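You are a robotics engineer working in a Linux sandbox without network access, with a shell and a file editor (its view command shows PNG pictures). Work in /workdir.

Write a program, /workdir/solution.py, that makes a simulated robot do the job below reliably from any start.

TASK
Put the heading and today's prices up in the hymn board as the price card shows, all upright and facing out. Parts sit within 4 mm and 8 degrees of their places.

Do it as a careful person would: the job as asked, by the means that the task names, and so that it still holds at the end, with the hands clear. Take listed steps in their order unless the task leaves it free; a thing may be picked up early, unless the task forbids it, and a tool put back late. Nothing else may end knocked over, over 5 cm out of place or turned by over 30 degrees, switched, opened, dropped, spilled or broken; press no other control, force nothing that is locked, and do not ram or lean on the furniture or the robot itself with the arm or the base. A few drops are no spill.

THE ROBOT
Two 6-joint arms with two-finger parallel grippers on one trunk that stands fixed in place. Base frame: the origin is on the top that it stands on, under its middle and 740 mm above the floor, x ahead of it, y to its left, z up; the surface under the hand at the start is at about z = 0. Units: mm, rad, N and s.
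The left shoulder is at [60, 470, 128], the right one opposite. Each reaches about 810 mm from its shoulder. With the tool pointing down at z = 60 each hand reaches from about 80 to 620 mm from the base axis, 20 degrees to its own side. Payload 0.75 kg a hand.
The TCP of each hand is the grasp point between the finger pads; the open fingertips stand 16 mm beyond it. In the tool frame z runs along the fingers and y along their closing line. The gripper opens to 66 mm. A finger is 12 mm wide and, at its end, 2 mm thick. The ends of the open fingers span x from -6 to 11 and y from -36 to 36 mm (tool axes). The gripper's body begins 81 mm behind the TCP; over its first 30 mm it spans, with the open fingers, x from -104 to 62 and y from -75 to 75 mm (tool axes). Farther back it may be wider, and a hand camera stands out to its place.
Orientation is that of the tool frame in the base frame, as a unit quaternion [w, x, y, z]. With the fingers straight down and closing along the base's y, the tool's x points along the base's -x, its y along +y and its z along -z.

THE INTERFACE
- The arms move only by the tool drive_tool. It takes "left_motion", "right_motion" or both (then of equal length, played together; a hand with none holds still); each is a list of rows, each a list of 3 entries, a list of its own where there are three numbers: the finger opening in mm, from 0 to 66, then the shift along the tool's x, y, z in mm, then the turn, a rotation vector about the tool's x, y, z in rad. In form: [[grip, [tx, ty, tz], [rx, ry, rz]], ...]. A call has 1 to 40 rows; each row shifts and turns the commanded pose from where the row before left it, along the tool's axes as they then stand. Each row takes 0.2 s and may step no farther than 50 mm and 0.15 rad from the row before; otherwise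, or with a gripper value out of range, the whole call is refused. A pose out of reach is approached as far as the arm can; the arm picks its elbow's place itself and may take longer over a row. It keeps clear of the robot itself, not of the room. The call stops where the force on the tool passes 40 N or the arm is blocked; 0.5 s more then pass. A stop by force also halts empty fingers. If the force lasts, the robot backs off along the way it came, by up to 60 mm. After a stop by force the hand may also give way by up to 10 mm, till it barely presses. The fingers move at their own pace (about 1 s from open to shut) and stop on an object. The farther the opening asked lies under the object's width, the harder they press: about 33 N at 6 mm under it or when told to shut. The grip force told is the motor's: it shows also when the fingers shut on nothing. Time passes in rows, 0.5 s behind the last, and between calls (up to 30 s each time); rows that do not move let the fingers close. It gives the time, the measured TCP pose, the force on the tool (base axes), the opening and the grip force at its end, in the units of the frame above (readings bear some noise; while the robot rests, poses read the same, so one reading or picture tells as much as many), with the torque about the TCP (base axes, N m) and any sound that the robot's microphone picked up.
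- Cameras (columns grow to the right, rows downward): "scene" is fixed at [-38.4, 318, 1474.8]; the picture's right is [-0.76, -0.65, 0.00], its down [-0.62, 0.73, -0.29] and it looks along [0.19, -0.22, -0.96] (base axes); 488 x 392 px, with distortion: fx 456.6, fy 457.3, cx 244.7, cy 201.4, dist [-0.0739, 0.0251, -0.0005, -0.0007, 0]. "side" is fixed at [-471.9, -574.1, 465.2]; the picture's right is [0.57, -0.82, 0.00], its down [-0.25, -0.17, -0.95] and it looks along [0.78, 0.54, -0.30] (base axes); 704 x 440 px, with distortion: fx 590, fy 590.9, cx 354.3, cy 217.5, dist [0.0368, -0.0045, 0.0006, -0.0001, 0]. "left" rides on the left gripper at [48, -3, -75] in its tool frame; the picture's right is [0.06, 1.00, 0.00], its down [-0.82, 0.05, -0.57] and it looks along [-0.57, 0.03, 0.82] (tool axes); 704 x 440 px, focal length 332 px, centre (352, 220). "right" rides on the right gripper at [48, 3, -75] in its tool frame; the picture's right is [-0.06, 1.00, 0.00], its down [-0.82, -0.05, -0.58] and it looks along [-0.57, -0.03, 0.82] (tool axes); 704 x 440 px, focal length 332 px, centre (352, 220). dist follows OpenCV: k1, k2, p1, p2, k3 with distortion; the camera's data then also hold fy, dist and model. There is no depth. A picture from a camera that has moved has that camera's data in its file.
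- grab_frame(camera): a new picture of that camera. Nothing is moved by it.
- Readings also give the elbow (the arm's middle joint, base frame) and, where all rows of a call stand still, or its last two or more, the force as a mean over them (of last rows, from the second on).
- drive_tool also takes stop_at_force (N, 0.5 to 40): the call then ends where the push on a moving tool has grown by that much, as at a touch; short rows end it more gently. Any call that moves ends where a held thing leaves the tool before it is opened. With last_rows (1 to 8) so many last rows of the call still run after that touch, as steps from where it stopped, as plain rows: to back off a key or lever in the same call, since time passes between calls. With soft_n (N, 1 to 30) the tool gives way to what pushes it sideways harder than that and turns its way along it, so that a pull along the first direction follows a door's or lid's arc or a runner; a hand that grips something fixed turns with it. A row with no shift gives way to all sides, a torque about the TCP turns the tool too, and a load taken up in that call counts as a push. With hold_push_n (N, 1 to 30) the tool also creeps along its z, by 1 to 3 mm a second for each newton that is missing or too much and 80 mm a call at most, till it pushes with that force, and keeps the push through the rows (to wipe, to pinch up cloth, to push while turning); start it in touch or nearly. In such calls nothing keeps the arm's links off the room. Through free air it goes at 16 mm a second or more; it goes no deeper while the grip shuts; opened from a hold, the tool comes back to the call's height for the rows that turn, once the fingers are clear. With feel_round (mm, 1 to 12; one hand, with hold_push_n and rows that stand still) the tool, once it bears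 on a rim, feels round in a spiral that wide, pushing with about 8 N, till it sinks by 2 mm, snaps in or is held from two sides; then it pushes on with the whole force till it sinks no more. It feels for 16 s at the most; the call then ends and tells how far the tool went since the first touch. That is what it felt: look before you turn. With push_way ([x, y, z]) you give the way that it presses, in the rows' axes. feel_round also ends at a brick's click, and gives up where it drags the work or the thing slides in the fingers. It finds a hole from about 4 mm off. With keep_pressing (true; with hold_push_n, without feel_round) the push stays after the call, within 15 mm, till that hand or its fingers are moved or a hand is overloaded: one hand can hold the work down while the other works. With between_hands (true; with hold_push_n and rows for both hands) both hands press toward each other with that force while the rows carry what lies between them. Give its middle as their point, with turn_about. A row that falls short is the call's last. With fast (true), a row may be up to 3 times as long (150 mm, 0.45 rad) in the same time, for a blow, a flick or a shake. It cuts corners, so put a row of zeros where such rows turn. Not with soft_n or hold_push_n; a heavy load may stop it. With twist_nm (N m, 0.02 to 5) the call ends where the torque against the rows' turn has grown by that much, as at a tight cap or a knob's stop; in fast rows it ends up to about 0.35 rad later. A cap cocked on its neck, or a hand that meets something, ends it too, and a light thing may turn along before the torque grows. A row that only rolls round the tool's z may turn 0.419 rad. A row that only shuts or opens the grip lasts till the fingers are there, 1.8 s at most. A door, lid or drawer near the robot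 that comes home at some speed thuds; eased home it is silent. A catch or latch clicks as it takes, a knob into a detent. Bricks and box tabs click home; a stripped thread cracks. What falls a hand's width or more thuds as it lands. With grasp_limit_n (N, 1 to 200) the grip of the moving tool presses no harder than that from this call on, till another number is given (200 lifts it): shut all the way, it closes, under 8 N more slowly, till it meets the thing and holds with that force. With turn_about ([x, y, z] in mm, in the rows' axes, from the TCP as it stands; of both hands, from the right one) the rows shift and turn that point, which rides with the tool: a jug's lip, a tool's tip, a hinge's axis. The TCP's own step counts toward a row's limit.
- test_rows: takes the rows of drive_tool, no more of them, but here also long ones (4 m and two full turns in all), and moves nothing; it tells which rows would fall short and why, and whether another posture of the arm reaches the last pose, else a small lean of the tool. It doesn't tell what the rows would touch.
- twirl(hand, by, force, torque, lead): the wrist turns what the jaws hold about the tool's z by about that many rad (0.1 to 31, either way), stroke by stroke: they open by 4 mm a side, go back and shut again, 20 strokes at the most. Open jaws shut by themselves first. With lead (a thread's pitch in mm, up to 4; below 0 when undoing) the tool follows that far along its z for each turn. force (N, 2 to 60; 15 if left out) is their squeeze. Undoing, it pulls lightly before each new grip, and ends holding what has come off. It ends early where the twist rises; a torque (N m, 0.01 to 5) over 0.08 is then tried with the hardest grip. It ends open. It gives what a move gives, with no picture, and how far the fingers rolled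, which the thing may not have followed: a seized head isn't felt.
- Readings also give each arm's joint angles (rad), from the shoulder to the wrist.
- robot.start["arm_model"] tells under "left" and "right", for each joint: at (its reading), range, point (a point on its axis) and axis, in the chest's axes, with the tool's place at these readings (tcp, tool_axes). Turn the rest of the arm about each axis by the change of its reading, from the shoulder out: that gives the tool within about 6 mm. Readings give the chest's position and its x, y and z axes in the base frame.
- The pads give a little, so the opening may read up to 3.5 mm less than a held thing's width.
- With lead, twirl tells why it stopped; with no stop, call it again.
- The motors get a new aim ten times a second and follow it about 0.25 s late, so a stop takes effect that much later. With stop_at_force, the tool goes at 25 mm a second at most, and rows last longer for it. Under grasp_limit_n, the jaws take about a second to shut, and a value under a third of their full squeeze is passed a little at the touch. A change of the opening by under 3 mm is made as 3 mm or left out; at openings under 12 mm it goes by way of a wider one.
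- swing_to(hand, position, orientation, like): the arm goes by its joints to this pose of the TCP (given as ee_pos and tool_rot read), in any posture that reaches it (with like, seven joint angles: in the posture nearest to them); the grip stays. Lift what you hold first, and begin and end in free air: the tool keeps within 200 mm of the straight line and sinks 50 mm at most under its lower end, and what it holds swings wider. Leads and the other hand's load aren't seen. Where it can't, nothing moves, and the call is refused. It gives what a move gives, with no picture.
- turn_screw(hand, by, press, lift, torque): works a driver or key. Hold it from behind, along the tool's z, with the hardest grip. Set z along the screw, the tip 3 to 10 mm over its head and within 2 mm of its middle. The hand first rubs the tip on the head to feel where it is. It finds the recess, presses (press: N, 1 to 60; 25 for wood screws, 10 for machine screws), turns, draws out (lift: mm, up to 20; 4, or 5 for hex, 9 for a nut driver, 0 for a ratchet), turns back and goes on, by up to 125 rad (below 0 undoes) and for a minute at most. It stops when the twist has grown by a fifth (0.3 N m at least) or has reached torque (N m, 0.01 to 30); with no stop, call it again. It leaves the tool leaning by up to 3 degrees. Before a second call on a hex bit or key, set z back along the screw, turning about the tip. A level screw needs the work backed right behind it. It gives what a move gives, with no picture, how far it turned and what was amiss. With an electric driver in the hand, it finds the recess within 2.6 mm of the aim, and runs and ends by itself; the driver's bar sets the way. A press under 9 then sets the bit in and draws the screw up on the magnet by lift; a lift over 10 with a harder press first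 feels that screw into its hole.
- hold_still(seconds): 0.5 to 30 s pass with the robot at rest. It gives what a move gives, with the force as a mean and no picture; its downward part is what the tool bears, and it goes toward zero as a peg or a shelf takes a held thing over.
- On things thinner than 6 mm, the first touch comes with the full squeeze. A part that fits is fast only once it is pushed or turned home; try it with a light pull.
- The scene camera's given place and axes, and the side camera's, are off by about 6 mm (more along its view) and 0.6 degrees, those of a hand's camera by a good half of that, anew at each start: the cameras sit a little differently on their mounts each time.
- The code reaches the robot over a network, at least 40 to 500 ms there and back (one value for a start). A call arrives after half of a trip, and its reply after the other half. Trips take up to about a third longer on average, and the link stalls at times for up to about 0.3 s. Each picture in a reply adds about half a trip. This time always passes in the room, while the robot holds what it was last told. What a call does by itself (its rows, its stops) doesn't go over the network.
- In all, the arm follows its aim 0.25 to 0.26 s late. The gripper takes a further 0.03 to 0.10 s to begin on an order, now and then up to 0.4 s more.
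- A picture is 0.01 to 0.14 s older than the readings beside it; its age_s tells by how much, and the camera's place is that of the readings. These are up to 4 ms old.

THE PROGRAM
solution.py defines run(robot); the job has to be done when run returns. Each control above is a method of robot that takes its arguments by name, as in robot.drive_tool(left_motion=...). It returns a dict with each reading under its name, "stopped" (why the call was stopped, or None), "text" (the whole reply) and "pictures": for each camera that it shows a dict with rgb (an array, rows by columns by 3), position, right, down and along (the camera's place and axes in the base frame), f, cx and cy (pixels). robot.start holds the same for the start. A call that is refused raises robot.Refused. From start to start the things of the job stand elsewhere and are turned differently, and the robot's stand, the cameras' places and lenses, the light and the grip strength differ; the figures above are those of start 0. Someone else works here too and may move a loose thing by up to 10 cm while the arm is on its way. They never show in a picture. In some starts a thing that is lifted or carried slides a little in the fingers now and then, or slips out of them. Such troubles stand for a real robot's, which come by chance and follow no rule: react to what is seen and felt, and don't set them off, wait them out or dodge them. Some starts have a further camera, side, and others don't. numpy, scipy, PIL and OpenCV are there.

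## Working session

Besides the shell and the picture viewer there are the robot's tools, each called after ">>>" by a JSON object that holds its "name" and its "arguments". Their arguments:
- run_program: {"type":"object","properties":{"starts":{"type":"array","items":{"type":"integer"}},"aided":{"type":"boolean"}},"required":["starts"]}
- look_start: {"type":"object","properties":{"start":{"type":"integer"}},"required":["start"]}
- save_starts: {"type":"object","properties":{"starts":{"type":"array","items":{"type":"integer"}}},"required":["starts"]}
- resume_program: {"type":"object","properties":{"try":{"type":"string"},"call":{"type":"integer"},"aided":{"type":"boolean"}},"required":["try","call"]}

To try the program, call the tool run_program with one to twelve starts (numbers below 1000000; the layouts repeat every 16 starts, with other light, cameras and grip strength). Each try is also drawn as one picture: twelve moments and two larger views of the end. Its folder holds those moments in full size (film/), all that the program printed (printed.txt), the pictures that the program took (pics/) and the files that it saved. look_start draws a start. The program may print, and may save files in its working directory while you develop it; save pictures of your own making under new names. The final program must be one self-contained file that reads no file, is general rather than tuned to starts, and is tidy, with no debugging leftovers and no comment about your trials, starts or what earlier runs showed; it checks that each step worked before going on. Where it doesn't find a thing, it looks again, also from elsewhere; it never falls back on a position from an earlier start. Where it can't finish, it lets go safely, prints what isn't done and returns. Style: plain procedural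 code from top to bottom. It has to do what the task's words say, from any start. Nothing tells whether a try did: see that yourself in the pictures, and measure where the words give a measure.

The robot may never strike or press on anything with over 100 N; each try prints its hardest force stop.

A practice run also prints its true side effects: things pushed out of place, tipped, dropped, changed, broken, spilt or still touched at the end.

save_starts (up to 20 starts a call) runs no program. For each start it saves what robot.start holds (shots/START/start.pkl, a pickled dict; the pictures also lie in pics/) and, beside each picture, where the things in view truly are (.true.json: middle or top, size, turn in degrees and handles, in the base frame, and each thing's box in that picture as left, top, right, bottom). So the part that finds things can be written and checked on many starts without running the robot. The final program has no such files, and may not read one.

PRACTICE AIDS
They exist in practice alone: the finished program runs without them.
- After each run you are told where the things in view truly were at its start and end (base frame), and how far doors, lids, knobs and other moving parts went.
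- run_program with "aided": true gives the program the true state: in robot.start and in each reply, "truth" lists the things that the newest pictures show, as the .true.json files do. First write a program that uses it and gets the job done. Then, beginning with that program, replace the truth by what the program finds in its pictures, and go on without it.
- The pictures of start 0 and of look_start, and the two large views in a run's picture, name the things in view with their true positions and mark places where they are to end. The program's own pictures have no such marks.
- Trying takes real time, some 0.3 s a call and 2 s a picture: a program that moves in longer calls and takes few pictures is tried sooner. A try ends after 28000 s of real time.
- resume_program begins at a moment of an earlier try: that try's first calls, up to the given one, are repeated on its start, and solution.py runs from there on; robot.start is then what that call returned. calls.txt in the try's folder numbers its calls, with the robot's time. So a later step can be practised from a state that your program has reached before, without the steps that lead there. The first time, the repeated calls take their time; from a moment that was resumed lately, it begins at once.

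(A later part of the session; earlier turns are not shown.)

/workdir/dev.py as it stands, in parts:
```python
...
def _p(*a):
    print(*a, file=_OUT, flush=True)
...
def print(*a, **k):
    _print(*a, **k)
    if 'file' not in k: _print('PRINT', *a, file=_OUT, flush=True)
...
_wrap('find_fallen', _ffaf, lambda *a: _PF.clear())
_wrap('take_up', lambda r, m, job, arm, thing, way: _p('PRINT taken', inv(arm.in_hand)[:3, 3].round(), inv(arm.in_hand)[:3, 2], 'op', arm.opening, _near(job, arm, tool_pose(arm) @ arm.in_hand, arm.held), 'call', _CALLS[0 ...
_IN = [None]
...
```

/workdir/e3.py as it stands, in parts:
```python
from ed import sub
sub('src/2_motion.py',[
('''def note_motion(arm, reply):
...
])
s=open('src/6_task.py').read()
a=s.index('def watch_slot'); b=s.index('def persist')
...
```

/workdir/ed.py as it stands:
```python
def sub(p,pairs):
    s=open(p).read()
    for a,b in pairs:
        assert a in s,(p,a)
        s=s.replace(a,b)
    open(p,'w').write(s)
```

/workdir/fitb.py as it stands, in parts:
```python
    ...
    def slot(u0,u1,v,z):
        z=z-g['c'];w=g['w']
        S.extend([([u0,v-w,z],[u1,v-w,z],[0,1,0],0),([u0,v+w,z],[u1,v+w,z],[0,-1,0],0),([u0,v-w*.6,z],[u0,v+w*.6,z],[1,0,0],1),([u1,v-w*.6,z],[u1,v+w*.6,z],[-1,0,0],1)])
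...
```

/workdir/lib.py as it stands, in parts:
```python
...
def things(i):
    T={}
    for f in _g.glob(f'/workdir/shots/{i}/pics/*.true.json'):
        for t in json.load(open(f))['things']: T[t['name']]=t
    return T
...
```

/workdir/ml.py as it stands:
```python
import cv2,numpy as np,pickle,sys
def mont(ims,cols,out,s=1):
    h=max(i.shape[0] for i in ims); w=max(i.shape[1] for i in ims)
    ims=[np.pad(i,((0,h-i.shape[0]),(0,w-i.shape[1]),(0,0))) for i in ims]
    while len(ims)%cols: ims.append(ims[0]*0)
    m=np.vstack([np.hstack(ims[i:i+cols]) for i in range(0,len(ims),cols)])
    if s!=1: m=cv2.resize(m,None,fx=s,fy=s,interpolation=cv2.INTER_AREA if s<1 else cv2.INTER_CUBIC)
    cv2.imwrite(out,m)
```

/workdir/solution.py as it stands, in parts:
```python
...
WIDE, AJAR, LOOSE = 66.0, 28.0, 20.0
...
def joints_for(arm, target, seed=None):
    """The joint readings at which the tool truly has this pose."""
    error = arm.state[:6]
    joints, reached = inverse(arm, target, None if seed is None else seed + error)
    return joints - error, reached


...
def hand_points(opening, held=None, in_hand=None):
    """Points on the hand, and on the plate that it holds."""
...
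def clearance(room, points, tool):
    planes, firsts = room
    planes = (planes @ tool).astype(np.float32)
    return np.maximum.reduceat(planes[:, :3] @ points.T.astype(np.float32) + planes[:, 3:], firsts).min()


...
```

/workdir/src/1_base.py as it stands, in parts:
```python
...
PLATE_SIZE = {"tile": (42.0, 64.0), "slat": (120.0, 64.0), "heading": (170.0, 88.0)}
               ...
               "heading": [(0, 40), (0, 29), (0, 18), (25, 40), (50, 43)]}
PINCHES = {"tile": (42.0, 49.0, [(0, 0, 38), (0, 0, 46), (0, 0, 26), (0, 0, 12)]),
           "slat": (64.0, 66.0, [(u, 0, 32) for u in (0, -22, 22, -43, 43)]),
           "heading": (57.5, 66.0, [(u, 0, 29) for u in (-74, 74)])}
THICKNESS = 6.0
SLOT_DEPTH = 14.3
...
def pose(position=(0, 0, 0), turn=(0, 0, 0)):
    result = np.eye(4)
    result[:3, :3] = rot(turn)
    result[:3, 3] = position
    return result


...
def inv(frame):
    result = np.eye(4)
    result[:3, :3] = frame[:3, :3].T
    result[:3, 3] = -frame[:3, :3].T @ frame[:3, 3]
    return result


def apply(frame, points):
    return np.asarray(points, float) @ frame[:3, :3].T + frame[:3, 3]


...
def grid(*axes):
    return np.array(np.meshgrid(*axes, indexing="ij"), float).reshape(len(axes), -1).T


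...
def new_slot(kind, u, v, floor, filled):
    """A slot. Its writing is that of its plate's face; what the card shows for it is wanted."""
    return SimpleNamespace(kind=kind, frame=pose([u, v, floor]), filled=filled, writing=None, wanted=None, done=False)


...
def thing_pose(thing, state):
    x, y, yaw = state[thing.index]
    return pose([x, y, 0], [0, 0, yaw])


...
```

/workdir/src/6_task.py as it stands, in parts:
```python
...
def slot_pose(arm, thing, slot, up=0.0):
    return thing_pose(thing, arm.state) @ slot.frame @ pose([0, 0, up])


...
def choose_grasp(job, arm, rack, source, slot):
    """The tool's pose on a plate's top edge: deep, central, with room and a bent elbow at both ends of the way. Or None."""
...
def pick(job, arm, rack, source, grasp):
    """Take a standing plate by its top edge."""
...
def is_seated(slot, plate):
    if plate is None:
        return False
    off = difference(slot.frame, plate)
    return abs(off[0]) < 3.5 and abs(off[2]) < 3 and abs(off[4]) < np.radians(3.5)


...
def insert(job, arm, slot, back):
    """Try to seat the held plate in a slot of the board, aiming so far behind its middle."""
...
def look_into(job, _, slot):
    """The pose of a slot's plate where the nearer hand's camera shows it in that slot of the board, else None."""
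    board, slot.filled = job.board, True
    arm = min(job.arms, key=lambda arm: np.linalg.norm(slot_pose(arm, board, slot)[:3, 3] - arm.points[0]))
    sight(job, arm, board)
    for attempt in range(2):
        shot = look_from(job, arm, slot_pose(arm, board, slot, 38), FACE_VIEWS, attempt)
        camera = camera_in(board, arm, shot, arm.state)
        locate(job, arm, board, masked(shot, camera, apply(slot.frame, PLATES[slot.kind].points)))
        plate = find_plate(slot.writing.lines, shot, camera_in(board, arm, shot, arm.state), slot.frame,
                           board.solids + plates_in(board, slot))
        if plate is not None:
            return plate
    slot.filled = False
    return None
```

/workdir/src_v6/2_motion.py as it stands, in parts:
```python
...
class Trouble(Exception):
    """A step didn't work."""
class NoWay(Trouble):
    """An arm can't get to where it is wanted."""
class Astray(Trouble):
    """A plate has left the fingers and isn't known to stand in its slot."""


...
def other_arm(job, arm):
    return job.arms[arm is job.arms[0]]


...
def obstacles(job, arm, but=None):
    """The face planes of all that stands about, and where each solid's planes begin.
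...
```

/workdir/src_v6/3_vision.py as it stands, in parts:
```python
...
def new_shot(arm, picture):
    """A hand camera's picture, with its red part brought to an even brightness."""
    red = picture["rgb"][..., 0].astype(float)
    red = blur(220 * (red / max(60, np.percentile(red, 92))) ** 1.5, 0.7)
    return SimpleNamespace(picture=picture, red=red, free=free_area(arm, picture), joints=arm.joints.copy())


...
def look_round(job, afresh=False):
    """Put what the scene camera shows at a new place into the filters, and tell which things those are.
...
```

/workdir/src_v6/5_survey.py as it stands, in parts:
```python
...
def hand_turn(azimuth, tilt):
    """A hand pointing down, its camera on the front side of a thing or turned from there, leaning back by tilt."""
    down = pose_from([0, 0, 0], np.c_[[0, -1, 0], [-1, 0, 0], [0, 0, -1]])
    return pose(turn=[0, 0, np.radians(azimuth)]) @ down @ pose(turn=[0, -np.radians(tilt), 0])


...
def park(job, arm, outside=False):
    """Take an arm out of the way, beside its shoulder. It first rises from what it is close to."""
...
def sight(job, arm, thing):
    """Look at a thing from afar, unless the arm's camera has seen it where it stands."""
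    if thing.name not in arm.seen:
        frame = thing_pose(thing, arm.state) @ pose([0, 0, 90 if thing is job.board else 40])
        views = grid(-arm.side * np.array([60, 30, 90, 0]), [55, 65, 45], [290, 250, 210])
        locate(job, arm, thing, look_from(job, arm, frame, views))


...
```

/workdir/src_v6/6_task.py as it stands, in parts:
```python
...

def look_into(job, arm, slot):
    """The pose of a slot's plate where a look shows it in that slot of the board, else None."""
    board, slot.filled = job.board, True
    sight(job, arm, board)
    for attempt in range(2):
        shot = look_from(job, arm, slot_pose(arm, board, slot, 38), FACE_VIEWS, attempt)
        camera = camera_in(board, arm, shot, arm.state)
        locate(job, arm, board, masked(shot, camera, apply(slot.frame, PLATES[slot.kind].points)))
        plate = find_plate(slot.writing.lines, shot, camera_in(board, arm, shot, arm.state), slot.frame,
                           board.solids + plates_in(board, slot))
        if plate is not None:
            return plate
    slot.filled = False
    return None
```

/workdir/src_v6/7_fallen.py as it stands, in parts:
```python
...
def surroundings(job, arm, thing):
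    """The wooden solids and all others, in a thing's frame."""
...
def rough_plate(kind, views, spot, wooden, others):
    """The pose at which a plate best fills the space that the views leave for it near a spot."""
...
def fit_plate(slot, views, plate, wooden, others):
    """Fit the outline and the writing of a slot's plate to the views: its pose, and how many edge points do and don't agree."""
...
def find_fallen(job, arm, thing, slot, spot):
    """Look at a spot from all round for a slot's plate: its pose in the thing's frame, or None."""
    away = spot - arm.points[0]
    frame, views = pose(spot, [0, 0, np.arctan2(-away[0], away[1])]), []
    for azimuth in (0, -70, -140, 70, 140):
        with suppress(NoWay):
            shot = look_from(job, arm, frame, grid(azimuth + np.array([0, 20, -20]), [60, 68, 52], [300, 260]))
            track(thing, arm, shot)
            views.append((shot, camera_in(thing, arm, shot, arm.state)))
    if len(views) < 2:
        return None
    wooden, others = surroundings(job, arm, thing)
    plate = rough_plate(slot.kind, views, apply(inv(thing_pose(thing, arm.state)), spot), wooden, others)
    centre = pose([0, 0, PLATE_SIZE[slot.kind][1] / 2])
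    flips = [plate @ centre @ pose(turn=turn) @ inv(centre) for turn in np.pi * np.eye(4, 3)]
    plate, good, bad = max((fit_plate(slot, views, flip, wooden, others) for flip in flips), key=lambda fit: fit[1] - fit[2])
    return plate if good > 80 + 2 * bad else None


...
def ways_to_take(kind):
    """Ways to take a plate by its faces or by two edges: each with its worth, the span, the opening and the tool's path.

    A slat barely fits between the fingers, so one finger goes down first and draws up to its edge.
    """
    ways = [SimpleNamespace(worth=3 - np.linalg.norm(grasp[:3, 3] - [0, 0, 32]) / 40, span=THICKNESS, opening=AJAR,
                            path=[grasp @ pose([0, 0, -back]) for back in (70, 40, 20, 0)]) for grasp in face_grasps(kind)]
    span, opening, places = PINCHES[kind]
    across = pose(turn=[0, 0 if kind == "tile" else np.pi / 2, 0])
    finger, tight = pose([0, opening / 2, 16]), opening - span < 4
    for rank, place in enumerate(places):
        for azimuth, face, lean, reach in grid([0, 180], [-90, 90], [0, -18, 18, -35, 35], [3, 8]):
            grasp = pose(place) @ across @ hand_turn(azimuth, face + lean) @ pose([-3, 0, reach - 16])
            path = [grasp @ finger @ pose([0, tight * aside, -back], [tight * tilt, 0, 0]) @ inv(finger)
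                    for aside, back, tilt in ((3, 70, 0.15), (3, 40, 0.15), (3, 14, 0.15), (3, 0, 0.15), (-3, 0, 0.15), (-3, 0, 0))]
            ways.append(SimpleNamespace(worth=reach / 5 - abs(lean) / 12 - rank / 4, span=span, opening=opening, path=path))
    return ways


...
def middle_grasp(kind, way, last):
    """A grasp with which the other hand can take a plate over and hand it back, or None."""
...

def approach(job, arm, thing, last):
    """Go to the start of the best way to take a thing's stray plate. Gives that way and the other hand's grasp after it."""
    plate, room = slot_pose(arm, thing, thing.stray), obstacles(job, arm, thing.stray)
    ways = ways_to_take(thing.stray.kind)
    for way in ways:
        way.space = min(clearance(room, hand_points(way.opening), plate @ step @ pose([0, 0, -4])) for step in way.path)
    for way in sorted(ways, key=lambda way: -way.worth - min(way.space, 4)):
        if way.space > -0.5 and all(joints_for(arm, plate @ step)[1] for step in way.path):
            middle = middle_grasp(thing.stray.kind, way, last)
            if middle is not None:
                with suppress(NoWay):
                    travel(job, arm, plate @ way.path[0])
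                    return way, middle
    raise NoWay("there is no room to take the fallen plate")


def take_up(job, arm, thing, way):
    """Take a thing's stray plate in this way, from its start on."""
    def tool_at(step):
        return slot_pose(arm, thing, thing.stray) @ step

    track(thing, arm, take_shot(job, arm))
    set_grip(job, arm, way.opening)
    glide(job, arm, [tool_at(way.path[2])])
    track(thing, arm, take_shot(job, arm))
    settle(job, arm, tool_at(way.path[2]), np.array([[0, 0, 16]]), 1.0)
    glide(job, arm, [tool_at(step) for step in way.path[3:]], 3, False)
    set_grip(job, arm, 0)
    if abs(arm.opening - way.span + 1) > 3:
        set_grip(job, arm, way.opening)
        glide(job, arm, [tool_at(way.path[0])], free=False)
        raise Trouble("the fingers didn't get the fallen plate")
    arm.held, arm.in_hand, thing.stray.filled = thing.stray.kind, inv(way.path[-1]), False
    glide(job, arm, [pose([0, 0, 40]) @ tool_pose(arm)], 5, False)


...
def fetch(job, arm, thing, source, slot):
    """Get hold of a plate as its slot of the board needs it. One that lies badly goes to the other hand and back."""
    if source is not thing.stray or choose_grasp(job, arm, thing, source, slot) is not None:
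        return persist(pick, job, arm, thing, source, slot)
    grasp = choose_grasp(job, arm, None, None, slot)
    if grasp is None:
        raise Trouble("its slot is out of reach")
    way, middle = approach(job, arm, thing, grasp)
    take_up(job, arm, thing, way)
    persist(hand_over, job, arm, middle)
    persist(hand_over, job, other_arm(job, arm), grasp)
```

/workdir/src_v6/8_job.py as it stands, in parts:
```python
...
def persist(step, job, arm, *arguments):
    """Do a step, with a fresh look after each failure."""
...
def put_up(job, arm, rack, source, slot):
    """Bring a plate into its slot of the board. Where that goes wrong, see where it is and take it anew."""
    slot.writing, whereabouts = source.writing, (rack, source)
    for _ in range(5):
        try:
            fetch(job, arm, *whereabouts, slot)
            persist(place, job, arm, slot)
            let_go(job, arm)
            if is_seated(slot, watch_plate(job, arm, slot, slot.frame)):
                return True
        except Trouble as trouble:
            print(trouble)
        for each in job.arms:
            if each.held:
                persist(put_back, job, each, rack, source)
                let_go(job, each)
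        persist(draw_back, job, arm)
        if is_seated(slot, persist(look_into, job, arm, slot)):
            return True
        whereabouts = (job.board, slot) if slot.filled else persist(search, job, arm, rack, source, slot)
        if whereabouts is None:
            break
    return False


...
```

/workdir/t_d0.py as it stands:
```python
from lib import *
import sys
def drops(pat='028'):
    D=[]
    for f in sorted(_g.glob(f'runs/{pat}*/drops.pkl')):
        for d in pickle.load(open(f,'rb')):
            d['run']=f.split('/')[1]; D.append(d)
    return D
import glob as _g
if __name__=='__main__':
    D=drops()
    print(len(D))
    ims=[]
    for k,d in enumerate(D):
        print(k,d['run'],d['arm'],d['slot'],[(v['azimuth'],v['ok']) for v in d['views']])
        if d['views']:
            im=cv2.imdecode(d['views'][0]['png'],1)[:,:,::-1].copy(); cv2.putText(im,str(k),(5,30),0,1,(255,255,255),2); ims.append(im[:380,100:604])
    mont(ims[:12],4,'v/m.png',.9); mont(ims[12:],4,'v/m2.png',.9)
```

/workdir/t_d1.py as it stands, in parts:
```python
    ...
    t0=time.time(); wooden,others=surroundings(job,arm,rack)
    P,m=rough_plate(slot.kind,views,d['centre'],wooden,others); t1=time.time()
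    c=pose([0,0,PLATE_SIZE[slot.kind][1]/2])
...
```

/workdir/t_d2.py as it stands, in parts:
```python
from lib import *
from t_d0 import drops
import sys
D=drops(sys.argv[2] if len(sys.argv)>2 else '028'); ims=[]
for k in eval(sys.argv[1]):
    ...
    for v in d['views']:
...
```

```bash
cd /workdir && python - <<'E'
from ed import sub
sub('src/7_fallen.py',[('''def approach(job, arm, thing, last):
    """Go to the start of the best way to take a thing's stray plate. Gives that way and the other hand's grasp after it."""
    plate, room = slot_pose(arm, thing, thing.stray), obstacles(job, arm, thing.stray)
    ways = ways_to_take(thing.stray.kind)''','''def approach(job, arm, thing, source, last):
    """Go to the start of the best way to take a plate. Gives that way and the other hand's grasp after it."""
    plate, room = slot_pose(arm, thing, source), obstacles(job, arm, source)
    ways = ways_to_take(source.kind)'''),
('middle_grasp(thing.stray.kind, way, last)','middle_grasp(source.kind, way, last)'),
('"there is no room to take the fallen plate"','"there is no room to take the plate"'),
('''def take_up(job, arm, thing, way):
    """Take a thing's stray plate in this way, from its start on."""
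    def tool_at(step):
        return slot_pose(arm, thing, thing.stray) @ step
''','''def take_up(job, arm, thing, source, way):
    """Take a plate in this way, from its start on."""
    def tool_at(step):
        return slot_pose(arm, thing, source) @ step
'''),
('''raise Trouble("the fingers didn't get the fallen plate")
    arm.held, arm.in_hand, thing.stray.filled = thing.stray.kind, inv(way.path[-1]), False''','''raise Astray("the fingers didn't get the plate")
    arm.held, arm.in_hand, source.filled = source.kind, inv(way.path[-1]), False'''),
('''    """Get hold of a plate as its slot of the board needs it. One that lies badly goes to the other hand and back."""
    if source is not thing.stray or choose_grasp(job, arm, thing, source, slot) is not None:
        return persist(pick, job, arm, thing, source, slot)
    grasp = choose_grasp(job, arm, None, None, slot)
    if grasp is None:
        raise Trouble("its slot is out of reach")
    way, middle = approach(job, arm, thing, grasp)
    take_up(job, arm, thing, way)
    persist(hand_over, job, arm, middle)
    persist(hand_over, job, other_arm(job, arm), grasp)
''','''    """Get hold of a plate. Gives the handovers, if any, after which it is held as its slot of the board needs it."""
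    look_round(job)
    sight(job, arm, job.board)
    sight(job, arm, thing)
    grasp = choose_grasp(job, arm, thing, source, slot)
    if grasp is not None:
        pick(job, arm, thing, source, grasp)
        return []
    grasp = choose_grasp(job, arm, None, None, slot)
    if grasp is None:
        raise NoWay("the plate's slot is out of reach")
    way, middle = approach(job, arm, thing, source, grasp)
    take_up(job, arm, thing, source, way)
    return [(arm, middle), (other_arm(job, arm), grasp)]
''')])
sub('src/8_job.py',[('''            fetch(job, arm, *whereabouts, slot)
''','''            for giver, grasp in persist(fetch, job, arm, *whereabouts, slot):
                persist(hand_over, job, giver, grasp)
''')])
sub('src/2_motion.py',[('''"""A plate has left the fingers and isn't known to stand in its slot."""''','''"""A plate isn't in the fingers, and has to be looked for."""''')])
sub('dev.py',[("lambda r, m, job, arm, thing, way:","lambda r, m, job, arm, thing, source, way:")])
sub('t_d1.py',[("P,m=rough_plate(slot.kind,views,d['centre'],wooden,others);","m=0;P=rough_plate(slot.kind,views,d['centre'],wooden,others);")])
E
python - <<'E'
import sys; sys.path.insert(0,'/workdir')
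import os; os.chdir('/workdir')
from t_d0 import *
for k,d in enumerate(drops('032')): print(k,d['run'][-3:],d['slot'],d['rack'],d['found'] is not None,end=' | ')
E
```

```text
0 134 2 2 True | 1 134 7 2 True | 2 134 0 1 True | 3 134 3 1 True | 4 134 6 1 True | 5 134 9 1 False | 6 134 9 0 False | 7 134 9 1 False | 8 134 9 1 False | 9 134 9 1 False | 10 134 9 1 False | 11 134 9 1 False | 12 134 9 1 False | 13 135 2 2 True | 14 135 7 2 True | 15 135 0 1 True | 16 135 3 1 True | 17 135 6 1 True | 18 135 9 1 True | 19 136 2 2 True | 20 136 7 2 True | 21 136 0 1 True | 22 136 3 1 True | 23 136 6 1 True | 24 137 2 2 True | 25 137 2 2 True | 26 137 2 2 True | 27 137 2 2 True | 28 137 2 2 True | 29 137 7 2 True | 30 137 7 2 True | 31 137 7 2 True | 32 137 7 2 False | 33 137 7 0 False | 34 137 7 2 False | 35 137 7 2 False | 36 137 7 2 False | 37 137 7 2 False | 38 137 7 2 False | 39 137 7 2 False | 40 137 0 1 True | 41 137 3 1 True | 42 137 6 1 False | 43 137 6 0 False | 44 137 6 1 False | 45 137 6 1 False | 46 137 6 1 False | 47 137 6 1 False | 48 137 6 1 False | 49 137 6 1 False | 50 137 9 1 False | 51 137 9 0 False | 52 137 9 1 False | 53 137 9 1 False | 54 137 9 1 False | 55 137 9 1 False | 56 137 9 1 False | 57 137 9 1 False | 
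```

```bash
cd /workdir && OMP_NUM_THREADS=1 python t_d1.py '[5,42]' 032 && OMP_NUM_THREADS=1 python t_d2.py '[5,42]' 032
```

```text
5 heading m 0.00 [(387, 566), (222, 677), (219, 784), (361, 521)] heading board [-12.63   0.51  -5.19] tilt 0 1 faceup 0.0 rough off [ 0.03 -0.27 10.57] t 4 1
42 tea m 0.00 [(355, 187), (272, 130), (371, 187), (223, 124)] tea slat [0.3  0.   9.17] tilt 0 178 faceup 0.0 rough off [0.75 0.71 7.51] t 4 1
5 [False, True, False, False, False] [28.34 78.58 40.2 ]
42 [False, True, False, False, True] [24.83 49.59 35.  ]
```

View /workdir/v/m.png

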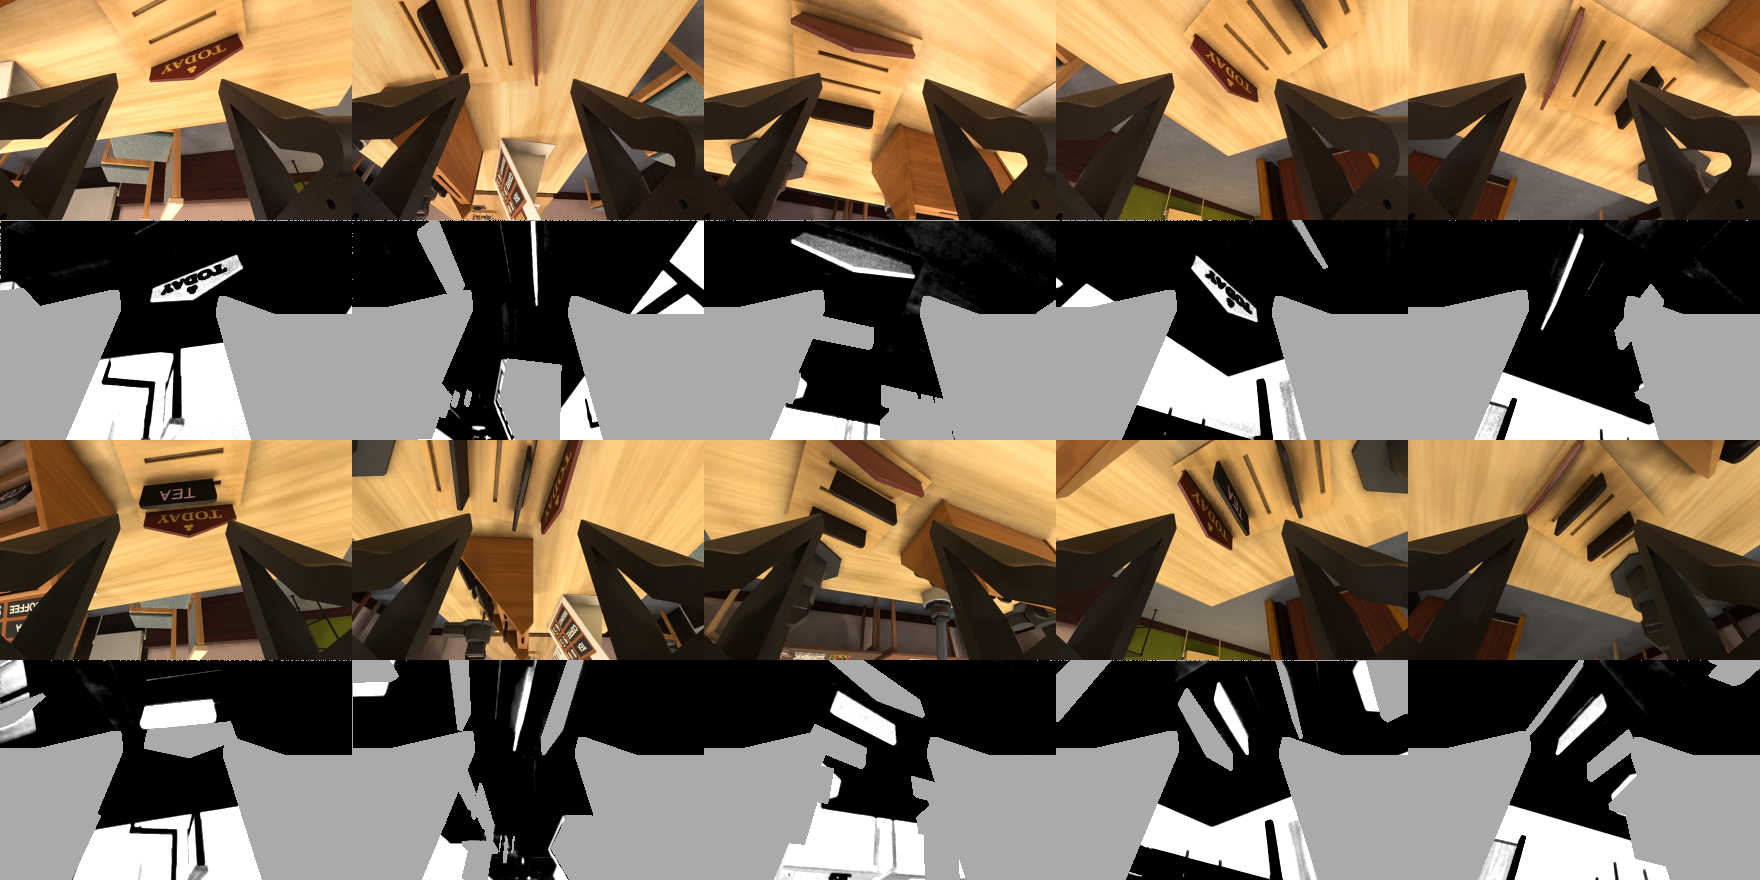

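View /workdir/v/m5.png

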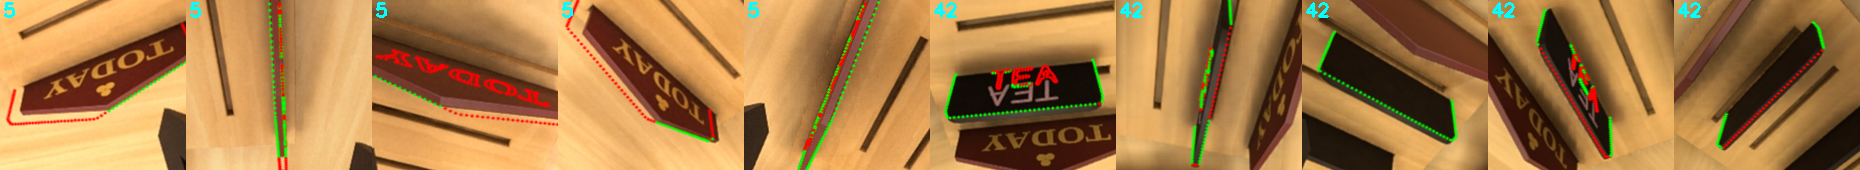

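```bash
cd /workdir && python - <<'E'
from ed import sub
sub('src/7_fallen.py',[('''    flips = [plate @ centre @ pose(turn=turn) @ inv(centre) for turn in np.pi * np.eye(4, 3)]
    plate, good, bad = max((fit_plate(slot, views, flip, wooden, others) for flip in flips), key=lambda fit: fit[1] - fit[2])
''','''    guesses = [plate @ centre @ pose(shift, turn) @ inv(centre)
               for shift, turn in product(grid([-10, 0, 10], [0], [-10, 0, 10]), np.pi * np.eye(4, 3))]
    plate, good, bad = max((fit_plate(slot, views, guess, wooden, others) for guess in guesses), key=lambda fit: fit[1] - fit[2])
''')])
E
cat > t_d6.py <<'E'
from lib import *
from t_d0 import drops
import sys
NAMES=['doughnut','six','five','coffee','nine','five','tea','eight','zero','heading']
D=[d for r in sys.argv[2].split(',') for d in drops(r)]
for k,d in list(enumerate(D))[int(sys.argv[1])::2]:
    if not d['views'] or 'camera' not in d['views'][0]: continue
    job=SimpleNamespace(**d['job']); arm=job.arms[d['arm']]; rack=job.things[d['rack']]; slot=job.board.slots[d['slot']]
    for t in job.things:
        if not hasattr(t,'stray'): t.stray=new_slot('tile',0,0,0,False)
    views=[]
    for v in d['views']:
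        arm.joints=v['joints']; views.append((new_shot(arm,dict(v['picture'],rgb=cv2.imdecode(v['png'],1))),v['camera']))
    t0=time.time(); wooden,others=surroundings(job,arm,rack)
    P=rough_plate(slot.kind,views,d['centre'],wooden,others); t1=time.time()
    c=pose([0,0,PLATE_SIZE[slot.kind][1]/2])
    fits=[fit_plate(slot,views,P@c@pose(s,t)@inv(c),wooden,others) for s,t in product(grid([-10,0,10],[0],[-10,0,10]),np.pi*np.eye(4,3))]
    Q,good,bad=max(fits,key=lambda f:f[1]-f[2]); _,g0,b0=max(fits[16:20],key=lambda f:f[1]-f[2])
    R=[t for t in d['truth'] if t['name']==rack.name]
    T=pose([*R[0]['centre'][:2],0],[0,0,np.radians(R[0]['yaw'])]) if R else thing_pose(rack,arm.state)
    e=min((np.linalg.norm(apply(inv(T),t['centre'])-(Q@c)[:3,3]),i) for i,t in enumerate(d['truth'])); t=d['truth'][e[1]]
    print(k,d['run'],NAMES[d['slot']],'old %d/%d %d'%(g0,b0,g0>80+2*b0),'new %d/%d %d'%(good,bad,good>80+2*bad),t['name'],'%.0f'%e[0],'tilt',t.get('tilt'),'%.0f'%np.degrees(np.arccos(Q[2,2])),'t %.0f'%(time.time()-t1),flush=True)
E
(OMP_NUM_THREADS=1 timeout 570 python t_d6.py 0 032 > /tmp/r0.txt 2>&1 & OMP_NUM_THREADS=1 timeout 570 python t_d6.py 1 032 > /tmp/r1.txt 2>&1; wait; cat /tmp/r0.txt /tmp/r1.txt | sort -n | sed 's/032_start//; s/number //')
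```

```text
0 134 five old 258/4 1 new 259/3 1 five tile 1 tilt 90 91 t 7
1 134 eight old 278/23 1 new 278/23 1 eight tile 0 tilt 90 90 t 6
2 134 doughnut old 949/12 1 new 949/12 1 doughnut slat 1 tilt 0 0 t 9
3 134 coffee old 910/68 1 new 910/68 1 coffee slat 0 tilt 0 0 t 9
4 134 tea old 655/69 1 new 655/69 1 tea slat 1 tilt 9 9 t 8
5 134 heading old 361/521 0 new 792/63 1 heading board 1 tilt 0 0 t 9
6 134 heading old 155/140 0 new 170/131 0 eight tile 196 tilt 0 56 t 3
7 134 heading old 177/215 0 new 301/288 0 heading board 120 tilt 0 5 t 5
8 134 heading old 41/44 0 new 131/120 0 heading board 353 tilt 0 124 t 5
9 134 heading old 29/28 0 new 29/27 0 heading board 349 tilt 0 173 t 5
10 134 heading old 47/85 0 new 34/55 0 cocoa slat 262 tilt 0 87 t 6
11 134 heading old 89/265 0 new 173/287 0 heading board 45 tilt 0 70 t 5
12 134 heading old 89/265 0 new 173/287 0 heading board 45 tilt 0 70 t 5
13 135 five old 246/6 1 new 246/6 1 five tile 1 tilt 59 58 t 6
14 135 eight old 530/8 1 new 530/8 1 eight tile 1 tilt 90 90 t 6
15 135 doughnut old 1041/117 1 new 1041/117 1 doughnut slat 0 tilt 0 1 t 8
16 135 coffee old 1075/54 1 new 1075/54 1 coffee slat 1 tilt 0 0 t 8
17 135 tea old 565/52 1 new 565/52 1 tea slat 0 tilt 0 0 t 7
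18 135 heading old 535/101 1 new 535/101 1 heading board 1 tilt 90 89 t 8
19 136 five old 262/1 1 new 262/1 1 five tile 1 tilt 90 91 t 6
20 136 eight old 412/2 1 new 412/2 1 eight tile 1 tilt 0 1 t 6
21 136 doughnut old 1107/15 1 new 1107/15 1 doughnut slat 1 tilt 0 0 t 9
22 136 coffee old 1076/64 1 new 1076/64 1 coffee slat 0 tilt 0 0 t 8
23 136 tea old 600/17 1 new 600/17 1 tea slat 0 tilt 6 6 t 7
24 137 five old 546/3 1 new 546/3 1 five tile 1 tilt 90 89 t 6
25 137 five old 548/1 1 new 548/1 1 five tile 1 tilt 90 90 t 6
26 137 five old 546/3 1 new 546/3 1 five tile 1 tilt 90 90 t 6
27 137 five old 547/1 1 new 547/1 1 five tile 1 tilt 90 89 t 6
28 137 five old 544/2 1 new 544/2 1 five tile 1 tilt 90 90 t 6
29 137 eight old 273/45 1 new 273/45 1 five tile 1 tilt 90 89 t 5
30 137 eight old 281/42 1 new 281/41 1 five tile 1 tilt 90 90 t 5
31 137 eight old 281/42 1 new 281/42 1 five tile 1 tilt 90 90 t 5
32 137 eight old 82/40 0 new 82/40 0 five tile 5 tilt 90 85 t 5
33 137 eight old 10/30 0 new 0/0 0 hymn board 64 tilt 0 62 t 3
34 137 eight old 10/18 0 new 13/6 0 two tile 118 tilt 0 143 t 2
35 137 eight old 60/21 0 new 60/21 0 hymn board 24 tilt 0 153 t 2
36 137 eight old 14/44 0 new 0/0 0 three tile 192 tilt 0 82 t 3
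37 137 eight old 58/55 0 new 58/55 0 three tile 235 tilt 0 74 t 3
38 137 eight old 65/46 0 new 77/35 0 five tile 22 tilt 90 58 t 5
39 137 eight old 32/37 0 new 73/64 0 two tile 36 tilt 0 29 t 4
40 137 doughnut old 933/60 1 new 933/60 1 doughnut slat 1 tilt 0 0 t 9
41 137 coffee old 803/11 1 new 803/11 1 coffee slat 1 tilt 0 0 t 8
42 137 tea old 371/187 0 new 782/48 1 tea slat 1 tilt 0 0 t 7
43 137 tea old 35/118 0 new 41/54 0 coffee slat 56 tilt 0 89 t 6
44 137 tea old 103/70 0 new 110/63 0 heading board 324 tilt 0 41 t 3
45 137 tea old 54/239 0 new 0/0 0 slat rack 347 tilt 0 90 t 5
46 137 tea old 53/216 0 new 29/77 0 cocoa slat 325 tilt 0 92 t 5
47 137 tea old 48/176 0 new 96/136 0 cocoa slat 176 tilt 0 120 t 6
48 137 tea old 19/29 0 new 57/41 0 doughnut slat 34 tilt 0 28 t 5
49 137 tea old 43/7 0 new 52/0 0 tea slat 30 tilt 0 65 t 3
50 137 heading old 116/378 0 new 213/272 0 tea slat 16 tilt 0 11 t 7
51 137 heading old 107/161 0 new 27/37 0 coffee slat 66 tilt 0 28 t 4
52 137 heading old 122/198 0 new 185/139 0 heading board 332 tilt 0 90 t 4
53 137 heading old 26/203 0 new 0/0 0 slat rack 354 tilt 0 87 t 5
54 137 heading old 0/0 0 new 0/0 0 cocoa slat 305 tilt 0 91 t 5
55 137 heading old 69/158 0 new 57/135 0 tea slat 26 tilt 0 90 t 6
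56 137 heading old 77/89 0 new 81/83 0 heading board 88 tilt 0 94 t 5
57 137 heading old 63/14 0 new 111/15 0 heading board 33 tilt 0 125 t 3
```

```bash
cd /workdir && python - <<'E'
from ed import sub
sub('src/7_fallen.py',[('return plate if good > 80 + 2 * bad else None','return plate if good > 60 + PLATE_SIZE[slot.kind][0] + 2 * bad else None'),
('''    span, opening, places = PINCHES[kind]
    across = pose(turn=[0, 0 if kind == "tile" else np.pi / 2, 0])
    finger, tight = pose([0, opening / 2, 16]), opening - span < 4
    for rank, place in enumerate(places):
        for azimuth, face, lean, reach in grid([0, 180], [-90, 90], [0, -18, 18, -35, 35], [3, 8]):
            grasp = pose(place) @ across @ hand_turn(azimuth, face + lean) @ pose([-3, 0, reach - 16])
''','''    for rank, (span, opening, u, z) in enumerate(PINCHES[kind]):
        across = pose([u, 0, z], [0, 0 if span == PLATE_SIZE[kind][0] else np.pi / 2, 0])
        finger, tight = pose([0, opening / 2, 16]), opening - span < 4
        for azimuth, face, lean, reach in grid([0, 180], [-90, 90], [0, -18, 18, -35, 35], [3, 8]):
            grasp = across @ hand_turn(azimuth, face + lean) @ pose([-3, 0, reach - 16])
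'''),
('''    A slat barely fits between the fingers, so one finger goes down first and draws up to its edge.''','''    Where it barely fits between the fingers, one finger goes down first and draws up to its edge.''')])
sub('src/1_base.py',[('''PINCHES = {"tile": (42.0, 49.0, [(0, 0, 38), (0, 0, 46), (0, 0, 26), (0, 0, 12)]),
           "slat": (64.0, 66.0, [(u, 0, 32) for u in (0, -22, 22, -43, 43)]),
           "heading": (57.5, 66.0, [(u, 0, 29) for u in (-74, 74)])}
''','''PINCHES = {"tile": [(42.0, 49.0, 0, z) for z in (38, 46, 26, 12)] + [(64.0, 66.0, 0, 32)],
           "slat": [(64.0, 66.0, u, 32) for u in (0, -22, 22, -43, 43)],
           "heading": [(57.5, 66.0, u, 29) for u in (-74, 74)]}
''')])
sub('src/6_task.py',[('''        if plate is not None:
            return plate
    slot.filled = False
    return None''','''        if plate is not None:
            break
    slot.filled = plate is not None
    park(job, arm)
    return plate''')])
E
cat t_d4.py; grep -n "look_into" src/*.py dev.py
```

```text
from lib import *
from t_d0 import drops
import sys
# plan only: which way would be chosen, and is there a route to the meeting
def travel(job,arm,target,margins=(25,14,7)):
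    for m in margins:
        if route(job,arm,target,m) is not None: arm.joints=joints_for(arm,target)[0]; return m
    raise NoWay('no way')
import lib; lib.travel=travel
D=drops(sys.argv[2])
for k in eval(sys.argv[1]):
    d=D[k]; job=SimpleNamespace(**d['job']); arm=job.arms[d['arm']]; rack=job.things[d['rack']]; slot=job.board.slots[d['slot']]
    for t in job.things: t.stray=new_slot('tile',0,0,0,False)
    P=d.get('found')
    if 'found' not in d:
        views=[]
        for v in d['views']:
            arm.joints=v['joints']; views.append((new_shot(arm,dict(v['picture'],rgb=cv2.imdecode(v['png'],1))),v['camera']))
        wooden,others=surroundings(job,arm,rack); P=rough_plate(slot.kind,views,d['centre'],wooden,others); c=pose([0,0,PLATE_SIZE[slot.kind][1]/2])
        P=max([fit_plate(slot,views,P@c@pose(turn=t)@inv(c),wooden,others) for t in np.pi*np.eye(4,3)],key=lambda f:f[1]-f[2])[0]
    if P is None: continue
    rack.stray=SimpleNamespace(kind=slot.kind,frame=P,filled=True); t0=time.time()
    o='%d %s at %s tilt %.0f up %.1f: '%(k,slot.kind,apply(P,[0,0,32]).round(),np.degrees(np.arccos(P[2,2])),-P[2,1])
    if choose_grasp(job,arm,rack,rack.stray,slot) is not None: print(o,'direct',flush=True); continue
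    grasp=choose_grasp(job,arm,None,None,slot)
    try:
        way,mid=approach(job,arm,rack,grasp); o+='span %.0f at %s dir %s sp %.1f mid %s %s'%(way.span,way.path[-1][:3,3].round(),way.path[-1][:3,2].round(1),way.space,mid[:3,3],mid[:3,2].round(1))
        arm.held,arm.in_hand,rack.stray.filled=slot.kind,inv(way.path[-1]),False; arm.grip=arm.opening=way.span
        arm.joints=joints_for(arm,pose([0,0,40])@slot_pose(arm,rack,rack.stray)@way.path[-1])[0]
        g=arm
        for G in (mid,grasp):
            t=other_arm(job,g); t.grip=t.opening=WIDE; t.joints=joints_for(t,pose([15,t.side*235,290])@hand_turn(90+t.side*80,12))[0]
            M=meeting(job,g,G); o+=' g%d'%travel(job,g,thing_pose(job.board,g.state)@M@inv(g.in_hand))
            T=thing_pose(job.board,t.state)@M@G; o+=' t%d'%travel(job,t,T@pose([0,0,-110])); t.joints=joints_for(t,T)[0]
            t.held,t.in_hand,g.held=g.held,inv(G),None; t.grip=t.opening=5; g.joints=joints_for(g,tool_pose(g)@pose([0,0,-70]))[0]; g.grip=g.opening=WIDE
            if G is mid: o+=' p%d'%travel(job,g,pose([15,g.side*235,290])@hand_turn(90+g.side*80,12))
            g=t
    except NoWay as e: o+=' FAIL '+str(e)
    print(o,'%.0fs'%(time.time()-t0),flush=True)
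src/6_task.py:188:def look_into(job, _, slot):
src/8_job.py:55:        if is_seated(slot, persist(look_into, job, arm, slot)):
dev.py:102:_wrap('look_into', lambda r, m, job, arm, slot: _p('PRINT look_into', None if r is None else difference(slot.frame, r)), lambda job, arm, slot: _KIND.__setitem__(0, slot.kind))
```

```bash
cd /workdir && python - <<'E'
from ed import sub
sub('src/6_task.py',[('''def look_into(job, _, slot):
    """The pose of a slot's plate where the nearer hand's camera shows it in that slot of the board, else None."""
    board, slot.filled = job.board, True
    arm = min(job.arms, key=lambda arm: np.linalg.norm(slot_pose(arm, board, slot)[:3, 3] - arm.points[0]))
''','''def look_into(job, arm, slot):
    """The pose of a slot's plate where a look shows it in that slot of the board, else None."""
    board, slot.filled = job.board, True
''')])
sub('src/8_job.py',[('''        if is_seated(slot, persist(look_into, job, arm, slot)):''','''        nearer = min(job.arms, key=lambda each: np.linalg.norm(slot_pose(each, job.board, slot)[:3, 3] - each.points[0]))
        if is_seated(slot, persist(look_into, job, nearer, slot)):''')])
sub('t_d4.py',[('approach(job,arm,rack,grasp)','approach(job,arm,rack,rack.stray,grasp)')])
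E
cat > dev_force.py <<'E'

# ---- dev only: forced rare grasps
_cg0 = choose_grasp
_FR = np.random.default_rng()
_FPLAN = {}
def choose_grasp(job, arm, rack, source, slot):
    k = [s is slot for s in job.board.slots].index(True)
    if k in (1, 7, 3) and source is not None and _FPLAN.setdefault(k, _FR.random() < 0.6):
        _p('PRINT FORCED handover', k); return None
    if k == 9:
        aside, depth, tilt = _FPLAN.setdefault(k, [(25, 40, 55), (50, 43, 45), (50, 43, 55)][_FR.integers(3)])
        g = pose([-arm.side * aside, 0, 88 - depth]) @ hand_turn(-arm.side * 90, tilt)
        ok = all(joints_for(arm, slot_pose(arm, t, s, up) @ g)[1] for t, s in ((rack, source), (job.board, slot)) if s for up in (0, 80))
        ok = ok and (source is None or clearance(obstacles(job, arm, source), hand_points(AJAR), slot_pose(arm, rack, source) @ g) > 1)
        _p('PRINT FORCED heading', aside, tilt, ok)
        if ok: return g
    return _cg0(job, arm, rack, source, slot)
E
OMP_NUM_THREADS=1 python t_d4.py '[24]' 032; sh mk.sh; cat dev_force.py >> solution.py; python -c "import solution"; cat repd.sh
```

```text
24 tile at [22. 41. 22.] tilt 89 up 1.0:  FAIL there is no room to take the plate 1s
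for d in runs/$1*; do echo "## $d"; grep -E "^PRINT|Trace|Error|!!" $d/dev.txt | grep -vE "head pan|stops so far|look_into None|slipped out|  passed" | sed -e 's/^PRINT //' -e 's/ | taker [a-z ]*e\[/ | [/' -e 's/number rack/nr/' | cut -c1-${3:-135} | head -${2:-40}; done
```

```bash
cd /workdir && cat t_d5.py; cat > /tmp/t.py <<'E'
import sys; sys.path.insert(0,'/workdir')
from t_d0 import *
d=drops('032')[24]; job=SimpleNamespace(**d['job']); arm=job.arms[d['arm']]; rack=job.things[d['rack']]; slot=job.board.slots[d['slot']]
P=d['found']; print(P,[s.filled for s in rack.slots]); plate=slot_pose(arm,rack,rack.stray); room=obstacles(job,arm,rack.stray)
R=[]
for w in ways_to_take('tile'):
    sp=[clearance(room,hand_points(w.opening),plate@s@pose([0,0,-4])) for s in w.path]; R.append((min(sp),w.span,w.path[-1][:3,3].round(),w.path[-1][:3,2].round(1),np.round(sp,1),all(joints_for(arm,plate@s)[1] for s in w.path)))
for r in sorted(R,key=lambda r:-r[0])[:8]: print(r)
ims=[cv2.imdecode(v['png'],1)[:300,150:550,::-1].copy() for v in d['views']]; mont(ims,5,'/workdir/v/m.png')
E
OMP_NUM_THREADS=1 python /tmp/t.py
```

```text
from lib import *
from t_d0 import drops
import sys,os
def case(pat,k):
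    d=drops(pat)[k]; job=SimpleNamespace(**d['job']); arm=job.arms[d['arm']]; rack=job.things[d['rack']]; slot=job.board.slots[d['slot']]
    for t in job.things: t.stray=new_slot('tile',0,0,0,False)
    P=d.get('found'); f='v/P_%s_%d.npy'%(pat,k)
    if 'found' not in d:
        if not os.path.exists(f):
            views=[]
            for v in d['views']:
                arm.joints=v['joints']; views.append((new_shot(arm,dict(v['picture'],rgb=cv2.imdecode(v['png'],1))),v['camera']))
            wooden,others=surroundings(job,arm,rack); P=rough_plate(slot.kind,views,d['centre'],wooden,others); c=pose([0,0,PLATE_SIZE[slot.kind][1]/2])
            np.save(f,max([fit_plate(slot,views,P@c@pose(turn=t)@inv(c),wooden,others) for t in np.pi*np.eye(4,3)],key=lambda f:f[1]-f[2])[0])
        P=np.load(f)
    rack.stray=SimpleNamespace(kind=slot.kind,frame=P,filled=True); return job,arm,rack,slot
if __name__=='__main__':
  for pat,k in (('028',6),('028',7),('028',14),('028',15),('028',18),('031',9),('031',16)):
    job,arm,rack,slot=case(pat,k); plate,room=slot_pose(arm,rack,rack.stray),obstacles(job,arm,rack.stray); ways=ways_to_take(slot.kind)
    last=choose_grasp(job,arm,None,None,slot)
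    for w in ways: w.sp=[clearance(room,hand_points(w.opening),plate@s@pose([0,0,-4])) for s in w.path]
    print(pat,k,slot.kind,plate[:3,3].round(),arm.seen)
    for w in sorted(ways,key=lambda w:-min(w.sp))[:3]:
        i=int(np.argmin(w.sp)); T=plate@w.path[i]@pose([0,0,-4]); pts=hand_points(w.opening); V=np.maximum.reduceat(room[0][:,:3]@apply(T,pts).T+room[0][:,3:],room[1]); b,j=np.unravel_index(V.argmin(),V.shape)
        print('   ',w.span,w.path[-1][:3,3].round(),np.round(w.sp,1),'body',b,'pt',pts[j],'reach',[int(joints_for(arm,plate@s)[1]) for s in w.path],'mid',middle_grasp(slot.kind,w,last) is not None)
[[ 0.9  -0.01 -0.43 35.6 ]
 [ 0.43  0.    0.9  11.78]
 [-0.01 -1.    0.01 21.35]
 [ 0.    0.    0.    1.  ]] [True, True, True, False, True, True, True, False, True]
(np.float32(11.0), 6.0, array([-12.,   0.,  50.]), array([-0.5, -0. , -0.9]), array([29.4, 11. , 11. , 11. ], dtype=float32), True)
(np.float32(11.0), 6.0, array([-12.,   0.,  50.]), array([ 0.,  0., -1.]), array([38., 11., 11., 11.], dtype=float32), True)
(np.float32(11.0), 6.0, array([-12.,   0.,  50.]), array([ 0.5,  0. , -0.9]), array([11.7, 11. , 11. , 11. ], dtype=float32), True)
(np.float32(11.0), 6.0, array([-12.,   0.,  50.]), array([ 0.,  0., -1.]), array([38., 11., 11., 11.], dtype=float32), True)
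(np.float32(11.0), 6.0, array([ 0.,  0., 50.]), array([-0.5, -0. , -0.9]), array([27.1, 11. , 11. , 11. ], dtype=float32), True)
(np.float32(11.0), 6.0, array([ 0.,  0., 50.]), array([ 0.,  0., -1.]), array([38., 11., 11., 11.], dtype=float32), True)
(np.float32(11.0), 6.0, array([ 0.,  0., 50.]), array([ 0.5,  0. , -0.9]), array([18.8, 11. , 11. , 11. ], dtype=float32), True)
(np.float32(11.0), 6.0, array([ 0.,  0., 50.]), array([ 0.,  0., -1.]), array([38., 11., 11., 11.], dtype=float32), True)
```

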